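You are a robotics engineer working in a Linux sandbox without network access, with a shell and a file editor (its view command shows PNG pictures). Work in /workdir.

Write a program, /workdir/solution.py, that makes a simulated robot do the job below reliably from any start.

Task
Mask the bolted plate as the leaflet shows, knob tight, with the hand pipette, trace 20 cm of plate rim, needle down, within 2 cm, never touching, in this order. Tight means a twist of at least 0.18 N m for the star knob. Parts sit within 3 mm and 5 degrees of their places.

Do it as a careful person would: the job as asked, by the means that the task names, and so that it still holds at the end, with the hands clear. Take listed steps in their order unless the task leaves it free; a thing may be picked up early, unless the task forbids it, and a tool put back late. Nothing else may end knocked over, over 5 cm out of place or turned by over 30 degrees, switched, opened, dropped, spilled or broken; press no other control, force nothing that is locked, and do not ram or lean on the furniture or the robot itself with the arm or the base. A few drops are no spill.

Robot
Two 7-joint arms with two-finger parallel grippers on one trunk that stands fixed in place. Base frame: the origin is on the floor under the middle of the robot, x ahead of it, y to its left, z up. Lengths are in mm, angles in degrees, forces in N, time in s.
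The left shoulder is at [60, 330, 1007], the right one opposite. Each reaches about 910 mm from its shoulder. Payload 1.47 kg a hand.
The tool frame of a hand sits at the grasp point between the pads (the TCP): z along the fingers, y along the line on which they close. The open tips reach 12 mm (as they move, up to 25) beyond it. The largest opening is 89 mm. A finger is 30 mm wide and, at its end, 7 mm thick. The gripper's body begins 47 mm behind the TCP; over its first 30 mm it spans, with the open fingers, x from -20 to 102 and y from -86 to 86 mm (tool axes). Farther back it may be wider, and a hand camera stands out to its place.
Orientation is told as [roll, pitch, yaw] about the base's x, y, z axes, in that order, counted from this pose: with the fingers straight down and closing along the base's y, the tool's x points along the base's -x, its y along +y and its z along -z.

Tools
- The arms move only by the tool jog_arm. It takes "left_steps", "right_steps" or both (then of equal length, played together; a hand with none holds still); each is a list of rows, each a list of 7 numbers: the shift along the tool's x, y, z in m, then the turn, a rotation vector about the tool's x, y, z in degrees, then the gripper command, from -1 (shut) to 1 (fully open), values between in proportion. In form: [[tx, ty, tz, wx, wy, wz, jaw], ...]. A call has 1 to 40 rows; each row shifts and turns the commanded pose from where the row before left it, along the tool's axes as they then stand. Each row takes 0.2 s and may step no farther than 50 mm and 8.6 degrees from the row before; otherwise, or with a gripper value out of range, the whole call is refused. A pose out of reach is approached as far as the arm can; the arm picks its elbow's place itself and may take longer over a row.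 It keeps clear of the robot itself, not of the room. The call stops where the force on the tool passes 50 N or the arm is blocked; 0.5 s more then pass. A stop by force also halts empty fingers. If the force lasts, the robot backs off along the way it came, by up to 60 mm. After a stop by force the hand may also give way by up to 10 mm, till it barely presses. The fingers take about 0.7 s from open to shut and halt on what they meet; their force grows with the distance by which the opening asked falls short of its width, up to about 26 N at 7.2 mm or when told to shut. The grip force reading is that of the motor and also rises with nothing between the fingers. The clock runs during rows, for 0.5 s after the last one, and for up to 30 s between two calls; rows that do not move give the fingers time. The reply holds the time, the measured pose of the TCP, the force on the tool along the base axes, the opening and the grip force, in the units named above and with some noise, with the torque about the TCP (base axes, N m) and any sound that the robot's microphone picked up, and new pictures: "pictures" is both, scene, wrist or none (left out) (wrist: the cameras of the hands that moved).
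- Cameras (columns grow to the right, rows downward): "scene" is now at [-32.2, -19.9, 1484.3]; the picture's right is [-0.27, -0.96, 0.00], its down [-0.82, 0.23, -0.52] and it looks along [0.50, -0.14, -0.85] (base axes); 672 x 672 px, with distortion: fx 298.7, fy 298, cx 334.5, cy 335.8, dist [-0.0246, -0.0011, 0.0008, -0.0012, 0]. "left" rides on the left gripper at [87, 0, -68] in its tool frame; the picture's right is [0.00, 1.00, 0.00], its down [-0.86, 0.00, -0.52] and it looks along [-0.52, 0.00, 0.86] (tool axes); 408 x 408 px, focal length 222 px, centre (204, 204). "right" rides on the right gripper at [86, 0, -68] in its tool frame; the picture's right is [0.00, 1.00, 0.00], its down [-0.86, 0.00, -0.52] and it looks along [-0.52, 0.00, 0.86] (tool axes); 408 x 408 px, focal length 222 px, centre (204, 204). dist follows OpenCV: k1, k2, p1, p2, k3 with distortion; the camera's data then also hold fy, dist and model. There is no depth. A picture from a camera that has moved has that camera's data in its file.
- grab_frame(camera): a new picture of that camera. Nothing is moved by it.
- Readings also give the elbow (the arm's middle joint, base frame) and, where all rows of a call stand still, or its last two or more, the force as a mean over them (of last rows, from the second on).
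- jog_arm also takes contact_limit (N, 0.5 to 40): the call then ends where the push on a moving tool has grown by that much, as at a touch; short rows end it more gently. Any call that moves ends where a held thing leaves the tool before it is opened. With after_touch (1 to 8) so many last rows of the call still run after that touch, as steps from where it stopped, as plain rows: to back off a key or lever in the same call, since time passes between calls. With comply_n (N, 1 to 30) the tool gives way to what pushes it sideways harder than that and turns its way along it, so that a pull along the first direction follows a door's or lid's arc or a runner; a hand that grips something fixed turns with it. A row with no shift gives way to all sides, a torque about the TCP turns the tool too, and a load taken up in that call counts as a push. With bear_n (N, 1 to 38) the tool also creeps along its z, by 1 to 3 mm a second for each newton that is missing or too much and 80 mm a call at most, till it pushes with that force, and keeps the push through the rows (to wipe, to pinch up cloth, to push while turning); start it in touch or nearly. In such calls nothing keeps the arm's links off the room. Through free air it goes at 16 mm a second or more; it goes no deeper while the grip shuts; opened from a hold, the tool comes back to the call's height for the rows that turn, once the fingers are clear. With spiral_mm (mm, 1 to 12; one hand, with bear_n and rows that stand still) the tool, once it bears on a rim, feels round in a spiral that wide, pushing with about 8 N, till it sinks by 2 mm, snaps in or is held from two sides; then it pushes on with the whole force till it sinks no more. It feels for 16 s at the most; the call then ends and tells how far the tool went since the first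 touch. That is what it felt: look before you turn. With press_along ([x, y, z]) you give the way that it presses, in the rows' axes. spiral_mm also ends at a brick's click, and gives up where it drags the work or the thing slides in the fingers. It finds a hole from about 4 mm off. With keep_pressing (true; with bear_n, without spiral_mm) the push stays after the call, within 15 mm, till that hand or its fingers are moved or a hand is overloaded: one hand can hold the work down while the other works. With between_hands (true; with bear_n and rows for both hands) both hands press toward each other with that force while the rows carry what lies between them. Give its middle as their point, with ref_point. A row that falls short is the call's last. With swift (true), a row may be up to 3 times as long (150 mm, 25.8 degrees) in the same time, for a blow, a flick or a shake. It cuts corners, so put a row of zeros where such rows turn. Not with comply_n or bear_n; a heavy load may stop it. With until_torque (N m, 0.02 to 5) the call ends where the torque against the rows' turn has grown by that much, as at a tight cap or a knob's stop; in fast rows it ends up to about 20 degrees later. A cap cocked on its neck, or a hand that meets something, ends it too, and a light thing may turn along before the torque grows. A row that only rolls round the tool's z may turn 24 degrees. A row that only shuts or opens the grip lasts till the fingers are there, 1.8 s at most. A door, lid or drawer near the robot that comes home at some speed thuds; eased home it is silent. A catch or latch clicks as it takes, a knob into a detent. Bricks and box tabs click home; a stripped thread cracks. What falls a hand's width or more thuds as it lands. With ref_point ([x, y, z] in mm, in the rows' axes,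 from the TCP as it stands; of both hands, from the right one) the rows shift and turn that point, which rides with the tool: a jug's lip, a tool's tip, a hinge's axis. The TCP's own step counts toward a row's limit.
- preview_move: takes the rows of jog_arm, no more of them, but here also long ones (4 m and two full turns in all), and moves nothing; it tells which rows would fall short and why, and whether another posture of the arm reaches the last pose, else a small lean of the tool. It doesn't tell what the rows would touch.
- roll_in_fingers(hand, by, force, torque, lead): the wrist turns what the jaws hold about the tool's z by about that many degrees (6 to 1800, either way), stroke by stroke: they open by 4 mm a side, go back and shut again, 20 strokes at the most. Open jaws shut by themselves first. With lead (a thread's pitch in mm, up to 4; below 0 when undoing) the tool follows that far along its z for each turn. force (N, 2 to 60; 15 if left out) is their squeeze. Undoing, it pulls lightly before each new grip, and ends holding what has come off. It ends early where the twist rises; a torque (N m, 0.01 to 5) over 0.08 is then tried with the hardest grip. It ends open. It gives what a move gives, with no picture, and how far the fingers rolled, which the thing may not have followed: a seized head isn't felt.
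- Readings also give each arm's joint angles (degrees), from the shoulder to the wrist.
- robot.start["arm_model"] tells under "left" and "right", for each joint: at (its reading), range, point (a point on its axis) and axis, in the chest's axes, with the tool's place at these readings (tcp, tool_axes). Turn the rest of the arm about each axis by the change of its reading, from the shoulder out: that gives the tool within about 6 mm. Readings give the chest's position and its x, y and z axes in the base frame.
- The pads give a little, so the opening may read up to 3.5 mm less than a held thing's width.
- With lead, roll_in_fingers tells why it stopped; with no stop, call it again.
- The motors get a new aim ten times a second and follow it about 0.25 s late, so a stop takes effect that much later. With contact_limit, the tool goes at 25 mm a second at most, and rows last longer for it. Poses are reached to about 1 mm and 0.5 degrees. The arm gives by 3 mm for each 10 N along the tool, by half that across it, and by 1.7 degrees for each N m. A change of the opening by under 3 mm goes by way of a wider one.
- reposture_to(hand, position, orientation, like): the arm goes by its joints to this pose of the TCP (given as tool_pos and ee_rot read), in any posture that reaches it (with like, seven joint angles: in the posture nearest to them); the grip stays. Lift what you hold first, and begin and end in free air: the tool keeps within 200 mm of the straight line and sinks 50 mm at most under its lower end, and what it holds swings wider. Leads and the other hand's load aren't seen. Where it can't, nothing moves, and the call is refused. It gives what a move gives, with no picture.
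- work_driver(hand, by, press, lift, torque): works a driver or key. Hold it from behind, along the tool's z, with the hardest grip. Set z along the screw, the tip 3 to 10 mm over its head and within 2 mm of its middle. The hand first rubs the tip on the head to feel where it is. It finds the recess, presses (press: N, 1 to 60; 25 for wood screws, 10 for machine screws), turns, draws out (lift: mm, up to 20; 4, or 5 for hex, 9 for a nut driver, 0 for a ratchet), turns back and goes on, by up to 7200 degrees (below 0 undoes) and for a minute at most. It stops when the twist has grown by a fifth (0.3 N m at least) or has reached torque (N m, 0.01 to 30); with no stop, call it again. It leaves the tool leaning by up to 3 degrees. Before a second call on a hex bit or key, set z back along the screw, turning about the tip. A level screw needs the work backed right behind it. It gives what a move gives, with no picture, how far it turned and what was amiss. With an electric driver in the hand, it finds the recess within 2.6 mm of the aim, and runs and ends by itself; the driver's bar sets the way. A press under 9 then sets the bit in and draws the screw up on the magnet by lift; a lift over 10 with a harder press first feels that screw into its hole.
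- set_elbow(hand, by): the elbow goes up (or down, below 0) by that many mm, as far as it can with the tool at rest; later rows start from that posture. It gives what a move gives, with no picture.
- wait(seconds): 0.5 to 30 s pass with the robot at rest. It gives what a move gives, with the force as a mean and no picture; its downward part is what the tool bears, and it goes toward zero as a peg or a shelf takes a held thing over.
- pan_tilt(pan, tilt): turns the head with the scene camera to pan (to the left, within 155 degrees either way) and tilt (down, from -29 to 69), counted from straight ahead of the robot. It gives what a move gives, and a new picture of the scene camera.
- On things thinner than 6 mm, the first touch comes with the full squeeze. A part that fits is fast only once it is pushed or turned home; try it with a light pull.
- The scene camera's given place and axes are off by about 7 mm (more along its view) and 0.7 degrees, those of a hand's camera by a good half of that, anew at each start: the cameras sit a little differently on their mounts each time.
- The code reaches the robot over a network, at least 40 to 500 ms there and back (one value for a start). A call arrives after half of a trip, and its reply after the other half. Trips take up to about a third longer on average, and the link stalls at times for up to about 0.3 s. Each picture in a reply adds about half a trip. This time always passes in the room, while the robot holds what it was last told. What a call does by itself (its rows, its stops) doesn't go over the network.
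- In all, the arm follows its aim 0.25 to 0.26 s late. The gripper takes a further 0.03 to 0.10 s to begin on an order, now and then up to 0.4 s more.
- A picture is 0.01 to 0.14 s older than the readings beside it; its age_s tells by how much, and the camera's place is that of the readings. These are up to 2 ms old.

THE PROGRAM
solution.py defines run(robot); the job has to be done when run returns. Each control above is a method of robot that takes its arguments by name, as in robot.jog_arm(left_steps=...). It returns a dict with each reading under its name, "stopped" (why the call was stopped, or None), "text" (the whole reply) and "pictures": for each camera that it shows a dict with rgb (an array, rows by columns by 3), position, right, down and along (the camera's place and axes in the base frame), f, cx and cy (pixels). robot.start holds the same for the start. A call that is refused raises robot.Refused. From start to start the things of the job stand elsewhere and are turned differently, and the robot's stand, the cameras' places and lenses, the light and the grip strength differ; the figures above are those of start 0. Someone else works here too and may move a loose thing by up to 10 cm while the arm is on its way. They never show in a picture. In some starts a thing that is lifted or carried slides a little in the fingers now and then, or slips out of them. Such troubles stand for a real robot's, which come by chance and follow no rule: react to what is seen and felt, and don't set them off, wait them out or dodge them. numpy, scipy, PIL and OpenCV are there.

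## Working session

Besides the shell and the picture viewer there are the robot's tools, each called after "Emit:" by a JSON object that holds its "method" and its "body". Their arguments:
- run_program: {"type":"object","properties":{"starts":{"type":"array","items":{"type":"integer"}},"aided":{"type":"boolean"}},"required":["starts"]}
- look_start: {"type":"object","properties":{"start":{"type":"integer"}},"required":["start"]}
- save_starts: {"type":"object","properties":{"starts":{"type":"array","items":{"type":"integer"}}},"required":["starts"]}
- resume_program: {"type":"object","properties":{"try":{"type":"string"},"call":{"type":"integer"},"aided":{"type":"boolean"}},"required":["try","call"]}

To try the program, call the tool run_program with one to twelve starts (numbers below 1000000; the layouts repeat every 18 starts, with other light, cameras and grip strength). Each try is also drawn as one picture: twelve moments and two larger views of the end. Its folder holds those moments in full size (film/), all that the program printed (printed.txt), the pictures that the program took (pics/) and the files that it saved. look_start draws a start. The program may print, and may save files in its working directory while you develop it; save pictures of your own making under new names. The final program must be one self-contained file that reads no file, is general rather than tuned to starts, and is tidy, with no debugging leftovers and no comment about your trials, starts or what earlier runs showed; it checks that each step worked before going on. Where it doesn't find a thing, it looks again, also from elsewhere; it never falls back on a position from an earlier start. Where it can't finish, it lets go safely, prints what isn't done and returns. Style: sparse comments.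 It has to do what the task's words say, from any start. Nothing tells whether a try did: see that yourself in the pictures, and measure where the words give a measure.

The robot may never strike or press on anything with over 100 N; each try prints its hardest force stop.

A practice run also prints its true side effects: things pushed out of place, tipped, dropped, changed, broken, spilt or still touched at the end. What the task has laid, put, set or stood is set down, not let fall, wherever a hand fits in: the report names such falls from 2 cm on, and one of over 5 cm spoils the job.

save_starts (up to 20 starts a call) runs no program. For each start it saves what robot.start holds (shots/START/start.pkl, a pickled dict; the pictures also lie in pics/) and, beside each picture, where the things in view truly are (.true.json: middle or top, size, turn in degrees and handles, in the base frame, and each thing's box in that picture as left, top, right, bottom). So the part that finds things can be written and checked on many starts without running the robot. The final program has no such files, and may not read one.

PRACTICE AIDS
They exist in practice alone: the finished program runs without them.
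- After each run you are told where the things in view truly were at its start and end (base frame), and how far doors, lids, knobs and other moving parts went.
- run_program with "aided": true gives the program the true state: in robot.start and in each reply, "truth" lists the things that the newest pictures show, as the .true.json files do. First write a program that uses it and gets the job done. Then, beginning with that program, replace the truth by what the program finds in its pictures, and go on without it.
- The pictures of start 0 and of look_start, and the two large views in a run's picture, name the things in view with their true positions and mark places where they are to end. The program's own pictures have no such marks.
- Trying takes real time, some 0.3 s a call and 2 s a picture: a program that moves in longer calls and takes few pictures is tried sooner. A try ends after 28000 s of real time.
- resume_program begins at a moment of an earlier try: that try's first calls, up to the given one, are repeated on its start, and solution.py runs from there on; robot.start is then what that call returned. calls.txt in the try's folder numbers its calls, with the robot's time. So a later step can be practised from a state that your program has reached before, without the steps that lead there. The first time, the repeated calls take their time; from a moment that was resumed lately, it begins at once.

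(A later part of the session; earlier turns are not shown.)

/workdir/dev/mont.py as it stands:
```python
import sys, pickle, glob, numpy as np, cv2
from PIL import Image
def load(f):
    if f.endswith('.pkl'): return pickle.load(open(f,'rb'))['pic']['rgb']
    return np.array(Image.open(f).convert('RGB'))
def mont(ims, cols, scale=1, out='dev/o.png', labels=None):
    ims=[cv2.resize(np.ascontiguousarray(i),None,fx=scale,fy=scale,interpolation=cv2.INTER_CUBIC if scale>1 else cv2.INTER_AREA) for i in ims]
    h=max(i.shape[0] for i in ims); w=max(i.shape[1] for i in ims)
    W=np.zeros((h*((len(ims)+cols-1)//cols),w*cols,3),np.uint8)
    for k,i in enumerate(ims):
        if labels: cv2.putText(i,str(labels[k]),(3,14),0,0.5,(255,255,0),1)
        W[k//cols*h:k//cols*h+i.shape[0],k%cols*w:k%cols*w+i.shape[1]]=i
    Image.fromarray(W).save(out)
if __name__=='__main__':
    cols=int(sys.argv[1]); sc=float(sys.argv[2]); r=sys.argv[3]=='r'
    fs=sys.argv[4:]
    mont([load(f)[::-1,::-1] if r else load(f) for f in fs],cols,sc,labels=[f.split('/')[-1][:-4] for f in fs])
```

```bash
cd /workdir && cat src/d_arm.py src/e_bench.py
```

```text
# The arms

OPEN, ALOFT, HOVER = 89.0, 1080.0, 55.0
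FOREARM_REACH, WRIST_BACK, WRIST_OFFSET = 640.0, 247.0, 76.0


class Rig:
    """The robot, with its latest readings and all that it has heard."""

    def __init__(self, robot):
        self.robot = robot
        self.readings = dict(robot.start)
        self.sounds = []

    def call(self, tool, **arguments):
        try:
            reply = getattr(self.robot, tool)(**arguments)
        except self.robot.Refused as refusal:
            raise Trouble(f"{tool} was refused: {refusal}") from refusal
        self.readings.update(reply)
        self.sounds += re.findall("snap|click|pop|crack|thud", str(reply.get("heard")))
        return reply

    @property
    def clicked(self):
        return self.sounds[-1:] in (["snap"], ["click"])

    @property
    def popped(self):
        return self.sounds[-1:] == ["pop"]

    def picture(self, camera):
        return self.call("grab_frame", camera=camera)["pictures"][camera]


class Arm:
    def __init__(self, rig, side):
        self.rig, self.side = rig, side
        self.sign = 1 if side == "left" else -1
        joint = rig.readings["arm_model"][side]["point"][0]
        self.shoulder = np.add(rig.readings["chest position"], joint)
        self.opening = self.gap
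        self.mount = np.eye(4)
        self.plate = None
        self.load = self.grip = self.source = None
        self.clasp = 0.0

    def reading(self, name):
        return np.array(self.rig.readings[f"{self.side}_{name}"], float)

    @property
    def pose(self):
        pose = shift(*self.reading("tool_pos"))
        pose[:3, :3] = Rotation.from_euler("xyz", self.reading("ee_rot"), degrees=True).as_matrix()
        return pose @ turn(y=180)

    @property
    def gap(self):
        return float(self.reading("finger_gap"))

    def stance(self, pose):
        """A pose as radius, bearing and height about the shoulder, lean, and twist of the wrist."""
        offset = pose[:3, 3] - self.shoulder
        lean = swing(-pose[:3, 2])
        twist = wrap(heading((inv(lean) @ pose)[:, 0]) - heading(offset))
        return np.r_[norm(offset[:2]), heading(offset), pose[2, 3],
                     difference(np.eye(4), lean)[3:5], twist]

    def pose_at(self, stance):
        radius, bearing, z, lean_x, lean_y, twist = stance
        place = shift(*polar(radius, bearing, z) + self.shoulder * [1, 1, 0])
        return place @ turn(lean_x, lean_y) @ turn(z=bearing + twist) @ HELD

    def stretch(self, pose):
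        """The distance from the shoulder to the wrist."""
        flange = carry(pose, [0, 0, -WRIST_BACK]) - self.shoulder
        along = flange @ pose[:3, 2]
        return np.hypot(along, np.sqrt(flange @ flange - along ** 2) - WRIST_OFFSET)

    def strain(self, pose):
        """How awkward a pose is for the arm; infinite where it cannot take it."""
        stretch, (*_, lean_x, lean_y, twist) = self.stretch(pose), self.stance(pose)
        if not 120 < stretch < FOREARM_REACH or abs(twist) > 148:
            return np.inf
        cramped = 220 + 1.5 * np.hypot(lean_x, lean_y)
        return (max(stretch - 540, cramped - stretch, 0) / 35) ** 2 + (twist / 95) ** 4

    def cloud(self, pose, loaded=True):
        load = [carry(self.grip, self.load.cloud)] if self.load and loaded else []
        return carry(pose, np.vstack([*hand_clouds(round(self.gap)), *load]))

    def bringing(self, pose):
        """The tool pose that puts the held thing at this pose."""
        return pose @ inv(self.grip)

    def height_over(self, seat):
        return (inv(seat) @ self.pose @ self.grip)[2, 3]

    def solids(self):
        fingers, body = hand_solids(self.gap)
        return [carry(self.pose, solid) for solid in fingers + body[:1]]

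    def look(self):
        return View(self.rig.picture(self.side), self.mount).without(self.solids())

    def jog(self, moves, **options):
        jaw = float(np.clip(2 * self.opening / OPEN - 1, -1, 1))
        rows = [[*map(float, np.r_[np.divide(move[:3], 1000), move[3:]]), jaw] for move in moves]
        reply = self.rig.call("jog_arm", **{self.side + "_steps": rows}, **options)
        if self.load and (self.gap < 0.75 * self.clasp or "left the tool" in str(reply["stopped"])):
            part, self.load = self.load, None
            raise Astray(part, self.pose[:3, 3], "slipped out of the fingers")
        return reply

    def follow(self, poses, stride=40.0, **options):
        """Goes through the poses, and tells why it stopped short, if it did."""
        moves = []
        for before, after in zip([self.pose, *poses], poses):
            whole = difference(before, after)
            count = int(max(norm(whole[:3]) / stride, norm(whole[3:]) / min(stride, 8))) + 1
            for n in range(count):
                moves.append(difference(step(whole * n / count), step(whole * (n + 1) / count)))
        for first in range(0, len(moves), 40):
            stopped = self.jog(moves[first:first + 40], **options)["stopped"]
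            if stopped:
                return stopped
        return None

    def move(self, *poses, stride=40.0, **options):
        """Goes through free air."""
        stopped = self.follow(poses, stride, **options)
        if not stopped and distance(self.pose, poses[-1]) > 6:
            stopped = self.follow(poses[-1:], stride, **options)
        if stopped or distance(self.pose, poses[-1]) > 6:
            raise Trouble(f"the {self.side} hand fell short: {stopped or 'out of reach'}")

    def close_in(self, pose):
        """Goes gently to a grasp, and tells whether it got there without a touch."""
        if self.follow([pose @ shift(z=-8), pose], 5, contact_limit=6):
            return False
        return distance(self.pose, pose) < 2 or not self.follow([pose], 2, contact_limit=6)

    def straighten(self):
        """Brings the elbow back over the arm, from where it strays, and unwinds the wrist."""
        rolls = abs(self.reading("joint angles")[::2])
        radius, bearing, z, _, _, twist = self.stance(self.pose)
        tangled = rolls[1] > 60 or rolls.max() > 168 or abs(twist) > 152
        if tangled and z < ALOFT:
            self.follow([shift(z=ALOFT - z) @ self.pose])
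        if tangled or (rolls[1] > 20 and z > ALOFT - 10):
            goal = self.pose_at((np.clip(radius, 350, 500), bearing, ALOFT, 0, 0, 0))
            rotation = Rotation.from_matrix((goal @ turn(y=180))[:3, :3])
            with suppress(Trouble):
                self.rig.call("reposture_to", hand=self.side, position=goal[:3, 3].tolist(),
                              orientation=rotation.as_euler("xyz", degrees=True).tolist(),
                              like=[float(-self.sign * bearing), 0, 0, 110, 0, 75, 0])
        elif rolls[1] > 35:
            self.rig.call("set_elbow", hand=self.side, by=150)

    def set_opening(self, opening):
        if opening != self.opening:
            self.opening = opening
            self.jog([np.zeros(6)])

    def clutch(self, part, hold):
        """Shuts the fingers, lightly at first, and tells whether they now hold the part."""
        self.set_opening(hold.width - 1)
        self.set_opening(0.0)
        if abs(self.gap / hold.width - 1) < 0.2:
            self.load, self.grip, self.clasp = part, hold.grip, self.gap
        else:
            self.set_opening(hold.opening)
        return self.load is part

    def back_off(self, by=HOVER):
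        self.move(self.pose @ shift(z=-by), stride=12)

    def give_up(self, why):
        self.back_off()
        raise Trouble(why)

    def roll(self, by, **options):
        """Turns what is between the fingers on its thread; tells how far, and why it stopped."""
        rolled = 0.0
        for _ in range(4):
            reply = self.rig.call("roll_in_fingers", hand=self.side, by=by, **options)
            rolled += reply["fingers rolled"]
            note('  roll', rolled, reply["stopped"], self.pose[:3, 3], self.gap)  # DEV
            if reply["stopped"]:
                break
        self.opening = self.gap
        return rolled, reply["stopped"] or ""

    def release(self):
        if self.load:
            self.load = None
            self.set_opening(self.gap + 10)

    def sweep(self, start, end):
        """Poses that lead from one stance to another, round the shoulder."""
        trial = [self.pose_at(stance) for stance in np.linspace(start, end, 6)]
        moves = np.array([difference(*pair) for pair in zip(trial, trial[1:])])
        rows = 5 * (norm(moves.reshape(-1, 2, 3), axis=2) / (38, 7.6)).max()
        return [self.pose_at(stance) for stance in np.linspace(start, end, int(rows) + 2)]


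# The bench

class Bench:
    """What is known of the table and the things on it."""

    def __init__(self):
        self.plate = self.leaflet = None
        self.top = WORKSPACE
        self.loose = {part: [] for part in COUNTS}
        self.fitted = []
        self.rack = []

    @property
    def height(self):
        return TABLE if self.plate is None else self.plate[2, 3]

    def find_fixtures(self, view):
        for pose in search([view], PLATE, TABLE, WORKSPACE, 3):
            fit = fit_outline([view], PLATE, pose, (8, 8, 0, 0, 0, 4), reaches=(3, 2))
            if fit.borne > 0.6:
                self.plate = fit.pose
                self.find_furniture(view)
                return True
        return False

    def find_furniture(self, view):
        table = tabletop(view, self.plate)
        plan = lattice(WORKSPACE, 5) + [0, 0, self.height]
        pixels = view.project(plan)
        mask = np.uint8((sample(table, pixels) > 0.5) & view.shows(pixels))
        mask = cv2.morphologyEx(mask, cv2.MORPH_OPEN, np.ones((7, 7)))
        _, patches = cv2.connectedComponents(mask)
        points = plan[(patches > 0) & (np.bincount(patches.ravel())[patches] > 1500)][:, :2]
        if len(points) > 5000:
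            self.top = inset(points, 5)
        light = np.log(view.rgb.mean(-1) + 12)
        paper = 1 - table + np.clip(light - np.median(light[table > 0.5]), 0, 0.7)
        view = view.without([carry(self.plate, PLATE_HULL)])
        behind = carry(self.plate, grid((120, 400), (-330, 330), [0]))[:, :2]
        found = search([view], LEAFLET, self.height, behind, 1, [paper])
        self.leaflet = found[0] if found else self.leaflet

    @property
    def things(self):
        return [(part, pose) for part, poses in self.loose.items() for pose in poses] + self.fitted

    def obstacles(self, but=None):
        clouds = [carry(self.plate, PLATE_CLOUD), *self.rack]
        if self.leaflet is not None:
            clouds.append(carry(self.leaflet, EASEL_CLOUD))
        clouds += [carry(pose, part.cloud) for part, pose in self.things if pose is not but]
        return cKDTree(np.vstack(clouds))

    def on_table(self, view):
        """The view, blind to the leaflet and to all that lies beyond the table."""
        corners = np.c_[self.top, np.full(len(self.top), self.height)]
        border = np.linspace(corners, np.roll(corners, 1, 0), 20).reshape(-1, 3)
        return view.without([] if self.leaflet is None else [carry(self.leaflet, EASEL)], border)

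    def spot(self, view, part, region, count):
        """The poses of the parts of one kind that rest in a region, the surest first."""
        fits = [refine(view, part, rough)
                for rough in search([view], part, self.height + part.rest, region, count + 3)
                if within(self.top, rough[:3, 3])]
        poses = []
        for fit in sorted(fits, key=lambda fit: -fit.borne):
            if credible(view, part, fit) and all(distance(fit.pose, pose) > 15 for pose in poses):
                poses.append(fit.pose)
        return poses[:count]

    def notice(self, view, region):
        """Brings the loose things in a region up to date, and returns those that it sees."""
        view = self.on_table(view).without([carry(self.plate, PLATE_HULL)])
        seen = {}
        for part, total in COUNTS.items():
            count = total - sum(kind is part for kind, _ in self.fitted)
            seen[part] = self.spot(view, part, region, count) if count else []
            hidden = [pose for pose in self.loose[part]
                      if all(distance(pose, other) > 25 for other in seen[part])
                      and not (within(region, pose[:3, 3]) and view.share(pose, part.cloud) > 0.9)]
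            self.loose[part] = (seen[part] + hidden)[:count]
            if part is PIPETTE:
                view = view.without([carry(pose, part.solids[0]) for pose in seen[part]])
        return seen

    def floor(self, points):
        """The height of the table, or of the plate where that covers it."""
        local = carry(inv(self.plate), points).reshape(-1, 3)
        covered = norm(local[:, :2], axis=1) < RIM(heading(local.T))[:, 0]
        return self.height + (covered * DISH(local)).reshape(points.shape[:-1])

    def spot_fallen(self, views, part, region):
        """The pose of a part that lies anyhow in a region, on the table or on the plate."""
        known = [carry(pose, solid) for kind, pose in self.things if kind.colour == part.colour
                 for solid in kind.solids]
        views = [self.on_table(view).without(known) for view in views]
        rests = (part.rest,) if part in (DISC, PIPETTE) else (-6, 4, 18)
        roughs = [rough for rest in rests
                  for rough in search(views, part, lambda at: self.floor(at) + rest, region, 2)]
        fits = []
        for rough, (z, y, x) in itertools.product(roughs, part.tumbles):
            guess = rough @ part.middle @ turn(z=z) @ turn(y=y) @ turn(x=x) @ inv(part.middle)
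            fits.append(fit_outline(views, part, guess, (5, 5, 5, 15, 15, 15), reaches=(8, 5, 2.5)))

        def shown(fit, colour, inside, around):
            return np.median([view.contrast(colour, fit.pose, inside, around) for view in views])

        def merit(fit):
            if (fit.borne < 0.3
                    or shown(fit, part.colour, part.inside, part.around) < part.contrast / 2):
                return 0.0
            cloud = carry(fit.pose, part.cloud)
            on_plate = self.floor(fit.pose[:3, 3]) > self.height
            floor = self.floor(cloud) - 6 if on_plate else self.height - 3
            sunk = max((floor - cloud[:, 2]).max(), 0)
            hub = part is KNOB and shown(fit, "brass", circle(6, 0, 8), part.inside) > 0.4
            return fit.borne - 0.05 * sunk + 0.03 * fit.pose[2, 2] + 0.2 * hub

        best = max(fits, key=merit, default=None)
        self.dev = [(merit(fit), fit) for fit in fits], views, roughs  # DEV
        return best.pose if best and merit(best) > 0.52 else None

    def forget(self, part, point):
        self.loose[part] = [pose for pose in self.loose[part] if norm(pose[:3, 3] - point) > 15]


def around(point, radius):
    return (circle(radius, 0, 8) + point)[:, :2]


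def refine(view, part, pose, freedom=(6, 6, 0)):
    scale = view.focal[0] / distance(view.pose, pose)
    reaches = np.maximum(np.array([7, 3, 1.5]) * scale, 2.5)
    freedom = (*freedom, 0, 0, 10 * (part.colour == "black"))
    offsets = [(0, 0), (8, 0), (-8, 0), (0, 7), (0, -7)] if freedom[0] > 1 else [(0, 0)]
    fits = []
    for offset, yaw in itertools.product(offsets, (0, 20, -20) if part is KNOB else (0,)):
        guess = pose @ shift(*offset) @ turn(z=yaw)
        fits.append(fit_outline([view], part, guess, freedom, reaches=reaches))
        if fits[-1].borne > 0.85:
            break
    return max(fits, key=lambda fit: fit.borne)


def credible(view, part, fit):
    if part is PIPETTE and view.contrast("white", fit.pose, CONE, BESIDE_CONE) < 0.2:
        return False
    contrast = view.contrast(part.colour, fit.pose, part.inside, part.around)
    return (fit.borne > (0.5 if part is PIPETTE else 0.65) and contrast > 0.7 * part.contrast
            and view.share(fit.pose, part.inside) > 0.7)


def clearance(obstacles, points, enough=25.0):
    return min(obstacles.query(points, distance_upper_bound=enough)[0].min(), enough)
```

```bash
cd /workdir && cat src/f_job.py
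```

```text
# The job

Plan = namedtuple("Plan", "cost arm pose")
DETOUR = 20.0
KNOB_TWIST = 0.3
TRACE_LENGTH = 280.0
NEEDLE_OUT, NEEDLE_UP = 7.0, 8.5


def cheapest(plans):
    return min(plans, key=lambda plan: plan.cost, default=Plan(np.inf, None, None))


def effort(arm, pose, opening, obstacles):
    """The cost of coming in along the tool to a pose; infinite if the hand does not fit."""
    clouds = hand_clouds(round(opening))
    cost = arm.strain(pose) + arm.strain(pose @ shift(z=-HOVER))
    if cost == np.inf or carry(pose, clouds[1])[:, 2].min() < TABLE + 6:
        return np.inf
    blades, rest = (min(clearance(obstacles, carry(pose @ shift(z=-back), points), enough)
                        for back in (0, 20, 45)) for points, enough in zip(clouds, (12, 20)))
    if blades < 2 or rest < 4:
        return np.inf
    return cost + (12 - blades) ** 2 / 15 + (20 - rest) ** 2 / 25


class Job:
    def __init__(self, robot):
        self.rig = Rig(robot)
        self.arms = [Arm(self.rig, side) for side in ("left", "right")]
        self.active = self.arms[1]
        self.bench = Bench()
        self.origins = {}
        self.strays = {}
        self.head_mount = np.eye(4)
        self.glances = itertools.cycle([(-45, 52), (15, 52), (-15, 40)])

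    @property
    def ready(self):
        return [arm for arm in self.arms if arm.plate is not None]

    def other(self, arm):
        return self.arms[arm is self.arms[0]]

    # Getting about

    def fly(self, arm, goal, stride=40.0):
        """Goes up as far as needed, across and down to a pose."""
        arm.straighten()
        start, end = arm.stance(arm.pose), arm.stance(goal)
        obstacles = None if self.bench.plate is None else self.bench.obstacles()
        for height in self.bench.height + np.arange(0, 361, 20):
            start[2], end[2] = max(start[2], height), max(end[2], height)
            poses = arm.sweep(start, end)
            if obstacles and all(clearance(obstacles, arm.cloud(pose), 30) == 30 for pose in poses):
                break
        arm.move(*poses, goal, stride=stride)

    def park(self, arm):
        parking = arm.pose_at((380, arm.sign * 65, ALOFT, 0, 0, 0))
        if distance(arm.pose, parking) > 30:
            self.fly(arm, parking)

    def travel(self, arm, goal, stride=40.0):
        self.park(self.other(arm))
        self.active = arm
        self.fly(arm, goal, stride)

    # Looking

    def overlook(self):
        for arm in self.arms:
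            self.park(arm)
        view = View(self.rig.picture("scene"), self.head_mount)
        return view.without([solid for arm in self.arms for solid in arm.solids()])

    def viewpoint(self, arm, target, away, twist=0, outward=0, leftward=0):
        """A pose from which the hand's camera sees a point."""
        bearing = heading(target - arm.shoulder)
        obstacles, hand = self.bench.obstacles(), np.vstack(hand_clouds(OPEN))
        for extra, farther in itertools.product((0, -10, -20, -30), (0, 40, 80)):
            pose = (shift(*target) @ turn(z=bearing) @ turn(-leftward, outward + extra)
                    @ turn(z=twist) @ shift(z=away + farther) @ HELD)
            if arm.strain(pose) < 6 and clearance(obstacles, carry(pose, hand), 40) == 40:
                return pose
        return None

    def tour(self, arm, target, away, angles):
        """Pictures of a point from several sides; none if most of these are out of reach."""
        stations = [self.viewpoint(arm, target, away, *angle) for angle in angles]
        stations = [pose for pose in stations if pose is not None]
        views = []
        for pose in stations if len(stations) > 0.6 * len(angles) else ():
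            self.travel(arm, pose)
            arm.set_opening(OPEN)
            views.append(arm.look())
        return views

    def calibrate(self, arm):
        """Measures the plate, and the mount of a hand's camera, from several sides."""
        views = self.tour(arm, carry(self.bench.plate, [70, 0, 45]), 135,
                          ((-110, 0, 0), (-50, -25, 0), (0, 0, 22), (50, 0, -22), (110, 0, 0)))
        if not views:
            return
        region = around(self.bench.plate[:3, 3], 70)
        for plate in search(views[:1], PLATE, self.bench.height, region, 2):
            fit = fit_outline(views, PLATE, plate, (10, 10, 3, 0, 0, 4), (4, 4, 4, 0.5, 0.5, 0.5),
                              reaches=(12, 8, 5, 3, 2))
            note('calib', arm.side, round(fit.borne, 2), fit.pose[:3, 3], round(heading(fit.pose[:, 0]), 2), difference(np.eye(4), fit.mount))  # DEV
            if fit.borne > 0.6:
                arm.mount = arm.mount @ fit.mount
                arm.plate = self.bench.plate = fit.pose
                return

    def survey(self):
        view = self.overlook()
        if not self.bench.find_fixtures(view):
            pan, tilt = next(self.glances)
            self.rig.call("pan_tilt", pan=pan, tilt=tilt)
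            raise Trouble("the plate was not found")
        rough = self.bench.plate
        for arm in self.arms:
            self.calibrate(arm)
        if not self.ready:
            raise Trouble("the plate could not be measured")
        mount = inv(view.pose) @ self.bench.plate @ inv(rough) @ view.pose
        self.head_mount = mount @ fit_outline([View(view.picture, mount)], PLATE, self.bench.plate,
                                              (0,) * 6, (8, 8, 15, 0.7, 0.7, 0.7), (3, 2)).mount
        view = View(view.picture, self.head_mount)
        self.bench.find_furniture(view)
        seen = self.bench.notice(view, self.bench.top)
        self.bench.rack = [carry(pose, RACK_PATCH) for pose in seen[RED] + seen[GREEN]]

    def inspect(self, point, away, twists=(0,)):
        """Pictures of a point from the nearer hand."""
        for arm in sorted(self.ready, key=lambda arm: norm(point - arm.shoulder)
                          - 200 * (arm is self.active)):
            views = self.tour(arm, point, away, [[twist] for twist in twists])
            if views:
                return views
        return []

    def spots(self, *near):
        """Places round the plate, the nearest to any of some points first."""
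        spots = carry(self.bench.plate, polar(360, np.array([75, 112, -112, -75, 45, -45]), 0))
        return sorted(spots, key=lambda spot: norm(spot - near, axis=1).min())

    def locate(self, part):
        """Finds a resting part with a hand's camera, looking ever wider for it."""
        def leads():
            yield from [pose[:3, 3] for pose in self.bench.loose[part]]
            self.bench.notice(self.overlook(), self.bench.top)
            yield from [pose[:3, 3] for pose in self.bench.loose[part]]
            yield from self.spots(*(arm.shoulder for arm in self.arms))  # these hide the most

        for point in leads():
            for view in self.inspect(point, 170):
                if self.bench.notice(view, around(point, 220))[part]:
                    return
        raise Astray(part, self.bench.plate[:3, 3], "was not found")

    def locate_fallen(self, part):
        """Finds the pose of a part that may lie anyhow, looking ever wider for it."""
        near = self.strays[part]

        def leads():
            yield np.r_[near[:2], self.bench.floor(near)]
            pose = self.bench.spot_fallen([self.overlook()], part, self.bench.top)
            yield from [] if pose is None else [pose[:3, 3]]
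            yield carry(self.bench.plate, [30, 0, 30])
            yield from self.spots(near)

        def find(point, away, radius):
            views = self.inspect(point, away, (-100, 0, 100))
            return self.bench.spot_fallen(views, part, around(point, radius)) if views else None

        self.bench.forget(part, near)
        for point in leads():
            pose = find(point, 160, 200)
            if pose is not None:
                pose = find(pose[:3, 3], 70 if part.handle else 130, 30)
            note('fallen', part.name, point, pose is not None and pose[:3, [3, 2]].T.ravel() * [1, 1, 1, 100, 100, 100])  # DEV
            if pose is not None:
                return pose
        del self.strays[part]
        raise Trouble(f"the {part.name} was not found again")

    # Handling

    def plan_seat(self, arm, part, seat, grip):
        """The best way to turn a part for its seat."""
        obstacles = self.bench.obstacles()
        seats = [seat @ turn(z=spin) for spin in part.spins]
        return cheapest(Plan(effort(arm, pose @ inv(grip), part.width + 10, obstacles), arm, pose)
                        for pose in seats)

    def plan_home(self, arm, part, grip):
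        """The best way to set a part down where it was; the knob may also go where the disc was."""
        return cheapest(self.plan_seat(arm, part, pose, grip) for kind, pose in self.origins.items()
                        if kind is part or (kind, part) == (DISC, KNOB))

    def plan_aside(self, arm):
        """The best way to lay the load, as it lay before, where the disc or the knob was."""
        obstacles = self.bench.obstacles()
        lowest = carry(arm.source, arm.load.cloud)[:, 2].min()
        lying = shift(*-arm.source[:2, 3], -lowest) @ arm.source
        poses = [shift(*origin[:3, 3]) @ turn(z=yaw) @ lying for yaw in range(0, 360, 45)
                 for kind, origin in self.origins.items() if kind in (DISC, KNOB)]
        return cheapest(Plan(effort(arm, arm.bringing(pose), arm.gap + 10, obstacles), arm, pose)
                        for pose in poses)

    def plan_grasp(self, part, pose, hold, errands, spins=None):
        obstacles = self.bench.obstacles(but=pose)
        plans = []
        for spin, lean in itertools.product(spins or part.spins, part.leans):
            grasp = pose @ turn(z=spin) @ turn(x=lean) @ inv(hold.grip)
            tilt = np.degrees(np.arccos(np.clip(-grasp[2, 2], -1, 1)))
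            lowest = min(carry(grasp, hand_clouds(round(gap))[0])[:, 2].min()
                         for gap in (hold.width, hold.opening))
            raised = max(self.bench.height + 4 - lowest, 0)
            if tilt > 60 or (raised > 2.5 and not upright(hold.grip)):
                continue
            grasp = grasp @ shift(z=-raised)
            plans += [Plan(effort(arm, grasp, hold.opening, obstacles) + errand + (lean / 8) ** 2
                           + (tilt / 15) ** 2 + 3 * (arm is not self.active), arm, grasp)
                      for arm, errand in errands.items() if errand < np.inf]
        return cheapest(plans)

    def errands(self, part, hold, place):
        """What it costs each hand to get a part from this hold to its place on the plate."""
        def cost(arm):
            if passable(hold.grip):
                return self.plan_home(self.other(arm), part, part.hold.grip).cost
            if not upright(hold.grip):
                return DETOUR
            if place is None:
                return 0.0
            return self.plan_seat(arm, part, arm.plate @ place, hold.grip).cost

        return {arm: cost(arm) for arm in self.ready}

    def fetch(self, part, place=None):
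        """Gets a part into a hand that can take it to its place on the plate."""
        for _ in range(3):
            arm = next((arm for arm in self.arms if arm.load is part), None)
            arm = arm or (self.retrieve if part in self.strays else self.pick)(part, place)
            if upright(arm.grip):
                return arm
            self.put_back(self.hand_over(arm) if passable(arm.grip) else arm)
        raise Trouble(f"the {part.name} could not be set upright")

    def pick(self, part, place):
        """Picks up a part that rests as it should."""
        sure = part.colour != "black"
        for _ in range(5):
            if not (sure and self.bench.loose[part]):
                self.locate(part)
            plans = []
            for hold in part.holds:
                if all(plan.cost > DETOUR for plan, _, _ in plans):
                    errands = self.errands(part, hold, place)
                    plans += [(self.plan_grasp(part, pose, hold, errands), pose, hold)
                              for pose in self.bench.loose[part]]
            (cost, arm, grasp), pose, hold = min(plans, key=lambda entry: entry[0].cost)
            sure = cost < np.inf
            note('plan', part.name, arm and arm.side, round(cost, 1), pose[:3, 3], arm and arm.stance(grasp))  # DEV
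            if not sure:
                continue
            arm.opening = part.opening
            self.travel(arm, grasp @ shift(z=-HOVER))
            seen = self.bench.notice(arm.look(), around(pose[:3, 3], 150))[part]
            sure = bool(seen)
            seen = [other for other in seen if distance(other, pose) < 12]
            if not seen:
                continue
            pose = seen[0]
            planned = heading((inv(pose) @ grasp)[:, 0])
            spin = min(part.spins, key=lambda spin: abs(wrap(spin - planned)))
            cost, _, grasp = self.plan_grasp(part, pose, hold, {arm: 0}, [spin])
            check('seen', part, pose, cost)  # DEV
            if cost < np.inf and self.grasp(arm, part, pose, grasp, hold):
                self.origins[part] = arm.source
                self.lift(arm)
                return arm
        raise Astray(part, pose[:3, 3], "could not be picked up")

    def retrieve(self, part, place):
        """Picks up a part that has gone astray, by whichever hold its pose allows."""
        pose = self.locate_fallen(part)
        plans = [(self.plan_grasp(part, pose, hold, self.errands(part, hold, place)), hold)
                 for hold in part.holds + part.makeshifts]
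        (cost, arm, grasp), hold = min(plans, key=lambda entry: entry[0].cost)
        note('plan stray', part.name, arm and arm.side, np.array([plan.cost for plan, _ in plans]), arm and arm.stance(grasp))  # DEV
        if cost < np.inf:
            arm.opening = hold.opening
            self.travel(arm, grasp @ shift(z=-HOVER))
            if self.grasp(arm, part, pose, grasp, hold):
                del self.strays[part]
                self.origins.setdefault(part, arm.source)
                self.lift(arm)
                return arm
        raise Astray(part, pose[:3, 3], "could not be picked up again")

    def grasp(self, arm, part, pose, grasp, hold):
        """Goes down on a part and grips it, unless it has been moved meanwhile."""
        arm.move(grasp @ shift(z=-HOVER + 10), stride=10)
        if arm.close_in(grasp):
            freedom = (6, 6, 0) if upright(hold.grip) else (0.2, 0.2, 0.2)
            fit = refine(arm.look(), part, pose, freedom)
            miss = (inv(arm.pose) @ fit.pose)[:3, 3] - hold.grip[:3, 3]
            check('close', part, fit.pose, 100 * fit.borne, *miss)  # DEV
            hold = hold._replace(grip=shift(miss[0], 0, miss[2]) @ hold.grip)
            if fit.borne > 0.4 and norm(miss[:2]) < 4 and arm.clutch(part, hold):
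                arm.source = arm.pose @ arm.grip
                self.bench.forget(part, pose[:3, 3])
                return True
        note('grasp failed', arm.gap)  # DEV
        arm.back_off()
        return False

    def hand_over(self, giver):
        """Passes a part in a makeshift hold to the other hand, and returns the hand that has it."""
        part, taker = giver.load, self.other(giver)
        hold = part.hold._replace(grip=shift(z=5) @ part.hold.grip)
        plans = []
        for ahead, lean, twist in itertools.product((420, 480), (35, 50, 70, 90),
                                                    range(-120, 121, 30)):
            offer = shift(ahead, 0, ALOFT - 80) @ turn(x=-giver.sign * lean) @ turn(z=twist) @ HELD
            hand = cKDTree(giver.cloud(offer, loaded=False))
            for spin in part.spins:
                grasp = offer @ giver.grip @ turn(z=spin) @ inv(hold.grip)
                slant = 2 * (1 + offer[2, 2]) ** 2 + 2 * (1 + grasp[2, 2]) ** 2
                cost = giver.strain(offer) + effort(taker, grasp, hold.opening, hand) + slant
                plans.append(Plan(cost, taker, (offer, spin)))
        cost, _, (offer, spin) = cheapest(plans)
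        if cost == np.inf:
            return giver
        self.travel(giver, offer, 25)
        self.gauge(giver)
        grasp = giver.pose @ giver.grip @ turn(z=spin) @ inv(hold.grip)
        note('handover', round(cost, 1), spin, giver.stance(offer), taker.stance(grasp))  # DEV
        taker.opening = hold.opening
        self.fly(taker, grasp @ shift(z=-2 * HOVER))
        taker.move(grasp @ shift(z=-25), stride=15)
        met = taker.close_in(grasp)
        taker.look(), giver.look()  # DEV
        if met and taker.clutch(part, hold):
            taker.source = np.eye(4)
            giver.release()
        for arm in (taker, giver):
            arm.back_off(80)
        if giver.load:
            raise Trouble(f"the other hand missed the {part.name}")
        return taker

    def lift(self, arm):
        """Raises the load, going away from the plate if the rim is in the way."""
        obstacles = self.bench.obstacles()
        first = arm.pose @ shift(z=-14)
        outward = heading(first[:3, 3] - self.bench.plate[:3, 3])

        def path(away):
            aside = shift(*polar(away, outward, 0)) @ first
            return [first] + [shift(z=z) @ aside for z in range(0, 91, 10)]

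        away = max((0, 15, 30, 45), key=lambda away: min(
            clearance(obstacles, arm.cloud(pose), 12) for pose in path(away)[1:]))
        arm.move(*path(away)[:6], stride=12)

    def gauge(self, arm):
        """Measures where the load sits between the fingers, in case it has slid."""
        fit = fit_held(arm.look(), arm.load, arm.pose @ arm.grip)
        held(arm, fit)  # DEV
        change = difference(arm.pose @ arm.grip, fit.pose)
        if fit.borne > 0.4 and (norm(change[:3]) > 2 or norm(change[3:]) > 2.5):
            arm.grip = inv(arm.pose) @ fit.pose

    def present(self, arm, place, stand_off):
        """Brings the load to just over its seat, and returns the seat as the load is turned."""
        cost, _, seat = self.plan_seat(arm, arm.load, arm.plate @ place, arm.grip)
        if cost == np.inf:
            raise Trouble(f"there is no room to put the {arm.load.name} in")
        self.travel(arm, arm.bringing(seat @ shift(z=stand_off + 35)))
        self.gauge(arm)
        for _ in range(3):
            for height in stand_off + np.array([8, 3, 0]):
                arm.move(arm.bringing(seat @ shift(z=height)), stride=4, contact_limit=10)
            miss = (inv(seat) @ arm.pose @ arm.grip)[:2, 3]
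            note('  lined', miss)  # DEV
            if norm(miss) < 0.8:
                break
        return seat

    def press(self, arm, seat, depth, force):
        """Goes in to a height over the seat or to a touch, and returns the height reached."""
        arm.follow([arm.bringing(seat @ shift(z=depth))], 1.5, contact_limit=force)
        note('  press', force, (inv(seat) @ arm.pose @ arm.grip)[:3, 3], self.rig.sounds[-1:], arm.pose[:3, :3].T @ arm.reading('force'))  # DEV
        return arm.height_over(seat)

    def feel_in(self, arm, seat, force, width):
        arm.jog(np.zeros((3, 6)), bear_n=force, spiral_mm=width)
        note('  feel', (inv(seat) @ arm.pose @ arm.grip)[:3, 3], self.rig.sounds[-1:])  # DEV
        return arm.height_over(seat)

    def leave(self, arm, part, seat):
        """Lets go, backs off, and makes sure that the part sits in its place."""
        def seated(view):
            fit = refine(view, part, seat, (0.3, 0.3, 5))
            note('  left', part.name, round(fit.borne, 2), (inv(seat) @ fit.pose)[:3, 3])  # DEV
            return fit.borne > 0.5 and distance(fit.pose, seat) < 3.5

        def views():
            yield arm.look()
            yield from self.inspect(seat[:3, 3], 110, (-70, 0, 70))

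        arm.release()
        arm.back_off()
        if self.rig.popped or not any(map(seated, views())):
            raise Astray(part, seat[:3, 3], "does not sit in its place")
        self.bench.fitted.append((part, seat))

    def put_back(self, arm):
        """Sets the load down, in its own place if it can."""
        part = arm.load
        plan = self.plan_home(arm, part, arm.grip)
        proper = plan.cost < np.inf and upright(arm.grip)
        cost, _, home = plan if proper else self.plan_aside(arm)
        if cost == np.inf:
            raise Trouble(f"there is no room to set the {part.name} down")
        self.travel(arm, arm.bringing(shift(z=HOVER) @ home), 25)
        self.gauge(arm)
        for height in (25, 18):
            arm.move(arm.bringing(shift(z=height) @ home), stride=8)
        arm.follow([arm.bringing(shift(z=-8) @ home)], 1.5, contact_limit=5)
        note('  put', (arm.pose @ arm.grip - home)[:3, 3])  # DEV
        if proper:
            self.bench.loose[part].append(home)
        else:
            self.strays[part] = home[:3, 3]
        arm.release()
        arm.back_off()

    # The steps

    def fit_disc(self):
        place = STUD @ shift(z=DISC_SEAT)
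        arm = self.fetch(DISC, place)
        seat = self.present(arm, place, STUD_TOP - DISC_SEAT + 4)
        height = self.press(arm, seat, -8, 5)
        if height > 12:
            self.feel_in(arm, seat, 8, 5)
            height = self.press(arm, seat, -8, 5)
        if height > 12:
            arm.give_up("the disc did not go down the stud")
        self.leave(arm, DISC, seat)

    def fit_knob(self):
        place = STUD @ shift(z=KNOB_SEAT)
        arm = self.fetch(KNOB, place)
        seat = self.present(arm, place, STUD_TOP - KNOB_SEAT + 4)
        start = THREAD_START - KNOB_SEAT
        height = self.press(arm, seat, start - 6, 8)
        if height > start + 2.5:
            height = self.feel_in(arm, seat, 8, 4)
        if height > start + 5.5:
            arm.give_up("the knob did not find the thread")
        square = seat @ shift(z=start) @ inv(KNOB.hold.grip)
        if norm(difference(arm.pose, square)) > 3.5:
            arm.release()
            arm.move(square, stride=4)
        arm.load, arm.grip = None, KNOB.hold.grip
        rolled, stopped = arm.roll(1200, lead=THREAD_PITCH, torque=KNOB_TWIST)
        if "torque" not in stopped or rolled * THREAD_PITCH / 360 < start - 3:
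            arm.roll(-1200, lead=-THREAD_PITCH)
            if arm.gap < KNOB.width + 3:
                arm.clutch(KNOB, KNOB.hold)
            arm.give_up("the knob did not run home")
        self.leave(arm, KNOB, seat)

    def fit_bung(self, part, ring):
        arm = self.fetch(part, ring)
        seat = self.present(arm, ring, 14)
        self.rig.sounds.clear()
        height = self.press(arm, seat, -3, 9)
        if not self.rig.clicked and height > 2:
            self.feel_in(arm, seat, 10, 4)
        if not self.rig.clicked:
            self.press(arm, seat, -8, 16)
        if not self.rig.clicked:
            arm.give_up("a bung did not click")
        self.leave(arm, part, seat)

    def plan_trace(self, arm):
        """Poses of the pipette that lead its needle along a stretch of the rim.

        The hand points along the rim as well as it can: a pipette that tips between the fingers
        then swings its needle along the rim, and not into it.
        """
        obstacles = self.bench.obstacles()
        tips = carry(arm.plate, rim(np.arange(-125, 126, 2.5), NEEDLE_OUT, NEEDLE_UP))
        tangents = heading(-arm.sign * gaussian_filter1d(tips.T, 4, order=1, mode="nearest"))
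        lengths = np.r_[0, np.cumsum(norm(np.diff(tips, axis=0), axis=1))]
        hand = carry(inv(arm.grip), hand_clouds(round(arm.gap))[1][::3])
        bulk = np.vstack([hand, PIPETTE.cloud[PIPETTE.cloud[:, 0] > -100][::5]])
        plans = []
        for slant in range(-60, 61, 15):
            poses = [shift(*tip) @ turn(z=tangent + slant) @ turn(y=-90) @ shift(*-NEEDLE_TIP)
                     for tip, tangent in zip(tips, tangents)]
            costs = np.repeat([arm.strain(arm.bringing(pose))
                               + (40 - clearance(obstacles, carry(pose, bulk), 40)) ** 2 / 40
                               for pose in poses[::2]], 2)
            for first, last in enumerate(np.searchsorted(lengths, lengths + TRACE_LENGTH)):
                if last < len(poses):
                    cost = costs[first:last + 1].max() + (slant / 20) ** 2
                    plans.append(Plan(cost, arm, poses[first:last + 1]))
        note('trace', cheapest(plans).cost, [carry(cheapest(plans).pose[i], NEEDLE_TIP) for i in (0, -1)], [round(heading(-cheapest(plans).pose[i][:, 2])) for i in (0, -1)])  # DEV
        cost, _, poses = cheapest(plans)
        if cost == np.inf:
            self.put_back(arm)
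            raise Trouble("the rim is out of reach")
        return poses

    def trace(self):
        arm = self.fetch(PIPETTE)
        poses = self.plan_trace(arm)
        edge = carry(arm.plate, rim(np.arange(0, 360, 0.5)))
        self.travel(arm, arm.bringing(shift(z=40) @ poses[0]), 25)
        self.gauge(arm)
        farthest = 0.0
        for first in range(0, len(poses), 5):
            arm.move(*map(arm.bringing, poses[first:first + 5]), stride=10)
            self.gauge(arm)
            tip = carry(arm.pose @ arm.grip, NEEDLE_TIP)
            farthest = max(farthest, norm(edge - tip, axis=1).min())
        arm.move(shift(z=45) @ arm.pose, stride=15)
        note('traced', farthest)  # DEV
        if farthest > 17:
            raise Trouble("the needle strayed from the rim")

    def return_pipette(self):
        arm = self.fetch(PIPETTE)
        self.put_back(arm)
        fit = refine(arm.look(), PIPETTE, self.origins[PIPETTE])
        note('  left pipette', round(fit.borne, 2), (inv(self.origins[PIPETTE]) @ fit.pose)[:3, 3])  # DEV
        if fit.borne < 0.4:
            self.locate(PIPETTE)
            if distance(self.bench.loose[PIPETTE][0], self.origins[PIPETTE]) > 25:
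                raise Trouble("the pipette is not back in its place")

    def empty_hands(self):
        for arm in self.arms:
            if arm.load:
                self.put_back(arm)

    def persevere(self, action, tries=6):
        for tried in range(1, tries + 1):
            try:
                if tried == 4:
                    self.empty_hands()
                return action()
            except Trouble as trouble:
                note('AGAIN', trouble)  # DEV
                if isinstance(trouble, Astray):
                    self.strays[trouble.part] = trouble.point
                if tried == tries:
                    raise
                print(f"Trying again: {trouble}.")

    def finish(self):
        with suppress(Trouble):
            self.empty_hands()
        for arm in self.arms:
            with suppress(Trouble):
                self.park(arm)


def run(robot):
    job = Job(robot)
    steps = [("find the plate", job.survey), ("put the disc on", job.fit_disc),
             ("tighten the knob", job.fit_knob)]
    for number, ring in enumerate(RINGS):
        part = RED if number < COUNTS[RED] else GREEN
        steps.append((f"click a {part.name} into ring {number + 1}",
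                      partial(job.fit_bung, part, ring)))
    steps += [("trace the rim", job.trace), ("put the pipette back", job.return_pipette)]
    try:
        while steps:
            job.persevere(steps[0][1])
            del steps[0]
    except Exception as error:
        import traceback; note(traceback.format_exc())  # DEV
        print(f"Stopped: {error}. Not done: {', '.join(name for name, _ in steps)}.")
    job.finish()
```

```bash
cd /workdir && cat dev/k1.py; cat dev/lib.py; cat dev/x4.py; cat dev/build.sh; ls -la /tmp/knobs.pkl; ls dev runs
```

```text
# collect the three-view tours of fallen knobs
exec(open('/workdir/dev/cands.py').read().split('def one')[0])
cases=[]
for r in sorted(glob.glob('runs/01[58]_*')+glob.glob('runs/02[12]_*')):
    L=[(int(m[1]),m[2],m[3]) for l in open(r+'/log.txt') if (m:=re.match(r'\[(\d+)\] fallen knob \[(.*?)\] (.*)',l))]
    if not L: continue
    B,mounts=bench_of(r); B.fitted=[(DISC,B.plate@STUD@shift(z=DISC_SEAT))]; last=None
    for n,p,res in L:
        for first,close in ((n-6,0),(n-3,1)) if res!='False' else ((n-3,0),):
            try: vs=[view_of(r,k,mounts) for k in range(first,first+3)]
            except Exception as e: continue
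            if any(h=='scene' for _,h,_ in vs): continue
            t=[t for _,_,d in vs for t in d['truth'] or [] if 'knob' in t['name']]
            if not t: continue
            key=(r,close,tuple(t[0]['centre']))
            if sum(c['key']==key for c in cases)>=2: continue
            cases.append(dict(key=key,r=r,first=first,close=close,t=t[0],views=[v for v,_,_ in vs],B=B))
print(len(cases))
pickle.dump([dict(c,views=[(v.picture,v.mount,v.blind) for v in c['views']],B=(c['B'].plate,c['B'].leaflet,c['B'].top)) for c in cases],open('/tmp/knobs.pkl','wb'))
ims=[]
for c in cases:
    if c['close'] and not any(o[0]==c['key'] for o in ims):
        row=[]
        for v in c['views']:
            q=v.project(np.array(c['t']['centre'])).round().astype(int); im=np.pad(v.rgb,((50,50),(50,50),(0,0)))[q[1]:q[1]+100,q[0]:q[0]+100]
            row.append((255*(im/255)**.75).astype(np.uint8))
        ims.append((c['key'],np.hstack(row),f"{c['r'][-3:]} {c['t']['tilt']}"))
mont([i for _,i,_ in ims],4,1.1,labels=[l for _,_,l in ims])
import sys, pickle, glob, json, time; sys.path.insert(0,'/workdir/dev')
for _f in sorted(glob.glob('/workdir/src/*.py')): exec(compile(open(_f).read(),_f,'exec'))
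from mont import mont
np.set_printoptions(suppress=True,linewidth=170,precision=1)
def toolpose(st,h): 
    T=shift(*st[h+'_tool_pos']); T[:3,:3]=Rotation.from_euler('xyz',st[h+'_ee_rot'],degrees=True).as_matrix(); return T@turn(y=180)
def overlay(v,items,S=1):
    im=cv2.resize(v.rgb,None,fx=S,fy=S,interpolation=cv2.INTER_CUBIC).clip(0,255); im=(255*(im/255)**.75)
    im[cv2.resize(v.blind,None,fx=S,fy=S)>0]*=[1,.7,1]; im=im.astype(np.uint8)
    for part,T in items:
        pts,_=outline(v,part.solids,T,2.5/S)
        for q in (v.project(carry(T,pts))+.5)*S-.5: cv2.circle(im,tuple(q.round().astype(int)),0,(255,255,0),-1)
    return im
Bench.beside_fixtures=lambda s,v: s.on_table(v).without([carry(s.plate,PLATE_HULL)])
from dataclasses import replace

def _run(robot):
    job = Job(robot); rng = np.random.default_rng(int(robot.start['left_tool_pos'][0] * 10))
    pending = {}
    lift = Job.lift
    def lift2(self, arm):
        lift(self, arm)
        if arm.load in pending:
            part = arm.load; share, place = pending.pop(part); a = arm.pose
            goal = arm.plate @ place @ shift(z=80) @ inv(arm.grip)
            s0, s1 = arm.stance(a), arm.stance(goal); s = s0 + (s1 - s0) * share; s[3:] = s0[3:]
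            s[2] = max(s0[2] + 15 + 40 * share, 880 * (share > .3)); job.travel(arm, arm.pose_at(s))
            arm.opening = min(arm.gap + 25, 89); arm.jog([[1, 0, 0, 0, 0, 0]] * 4); note('DROP', part.name, share, arm.pose[:3, 3])
            arm.set_opening(0.0)
    Job.lift = lift2
    def attempt(action, part=None, share=None, place=None):
        if share is not None: pending[part] = (share, place)
        try: job.persevere(action, 4); note('STEP OK', part and part.name)
        except Trouble as e:
            note('STEP FAILED', e); job.strays.clear()
            with suppress(Trouble): job.empty_hands()
    job.survey()
    attempt(job.fit_disc, DISC)
    attempt(job.fit_knob, KNOB, rng.choice([.02, .15, .5, .8]), STUD @ shift(z=KNOB_SEAT))
    for n, share in ((0, rng.uniform(.55, .95)), (1, rng.uniform(.3, .95)), (5, rng.uniform(.55, .95))):
        part = RED if n < 5 else GREEN
        attempt(partial(job.fit_bung, part, RINGS[n]), part, share, RINGS[n])
    job.finish()
cd /workdir; if [ "$1" = final ]; then cat src/*.py | grep -v "# DEV$" > solution.py; else cat src/*.py dev/wrap.py $1 > solution.py; fi; python3 -c "import solution"; rm -rf __pycache__
-rw-r--r-- 1 agent agent 248332174 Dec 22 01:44 /tmp/knobs.pkl
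dev:
ba0.py
ba1.pkl
ba1.py
ba2.pkl
ba2.py
base.py
build.sh
c2.py
c3.py
c4.py
c5.py
c6.py
cands.py
crop.py
e1.py
e2.py
e3.py
e4.py
e5.py
e6.py
e7.py
h1.py
h2.py
h3.py
h4.py
h5.py
h6.py
h7.py
hand.py
held.py
k1.py
kin.py
lib.py
m0.png
m1.png
m1.py
m2.png
m2.py
m3.py
mock.py
mont.py
o.png
o2.png
p1.py
p2.py
ph.py
r1.py
rect0.py
replay.py
rim.pkl
rim.py
s1.py
sh.sh
shape.py
show.sh
src_before_endwise
stud.py
sub.py
sum.py
t1.py
t2.py
tr.py
wrap.py
x1.py
x2.py
x3.py
x4.py

runs:
002_start0
003_start0
004_start0
005_start0
006_start0
007_start0
008_start0
009_start0
009_start11
009_start12
009_start13
009_start15
009_start17
009_start3
009_start4
009_start6
010_start0
010_start11
010_start3
011_start1
011_start11
011_start2
011_start3
011_start4
011_start5
012_start1
012_start10
012_start12
012_start13
012_start6
012_start7
012_start8
012_start9
013_start18
013_start19
013_start20
013_start21
013_start22
013_start23
013_start26
013_start29
013_start32
013_start33
013_start34
013_start35
014_start18
014_start22
014_start32
015_start22
015_start23
015_start32
016_start14
016_start16
016_start18
016_start19
016_start21
016_start22
016_start27
016_start28
016_start30
016_start31
016_start32
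016_start39
017_start40
017_start57
018_start23
018_start41
018_start42
018_start43
018_start44
019_start101
019_start102
019_start103
019_start104
019_start105
019_start106
019_start107
019_start108
019_start109
019_start110
019_start111
019_start112
020_start113
020_start114
020_start115
020_start116
020_start117
020_start118
020_start201
020_start202
020_start203
020_start204
020_start205
020_start206
021_start301
021_start302
021_start303
021_start304
021_start305
021_start306
022_start311
022_start312
022_start313
022_start314
022_start315
022_start316
```

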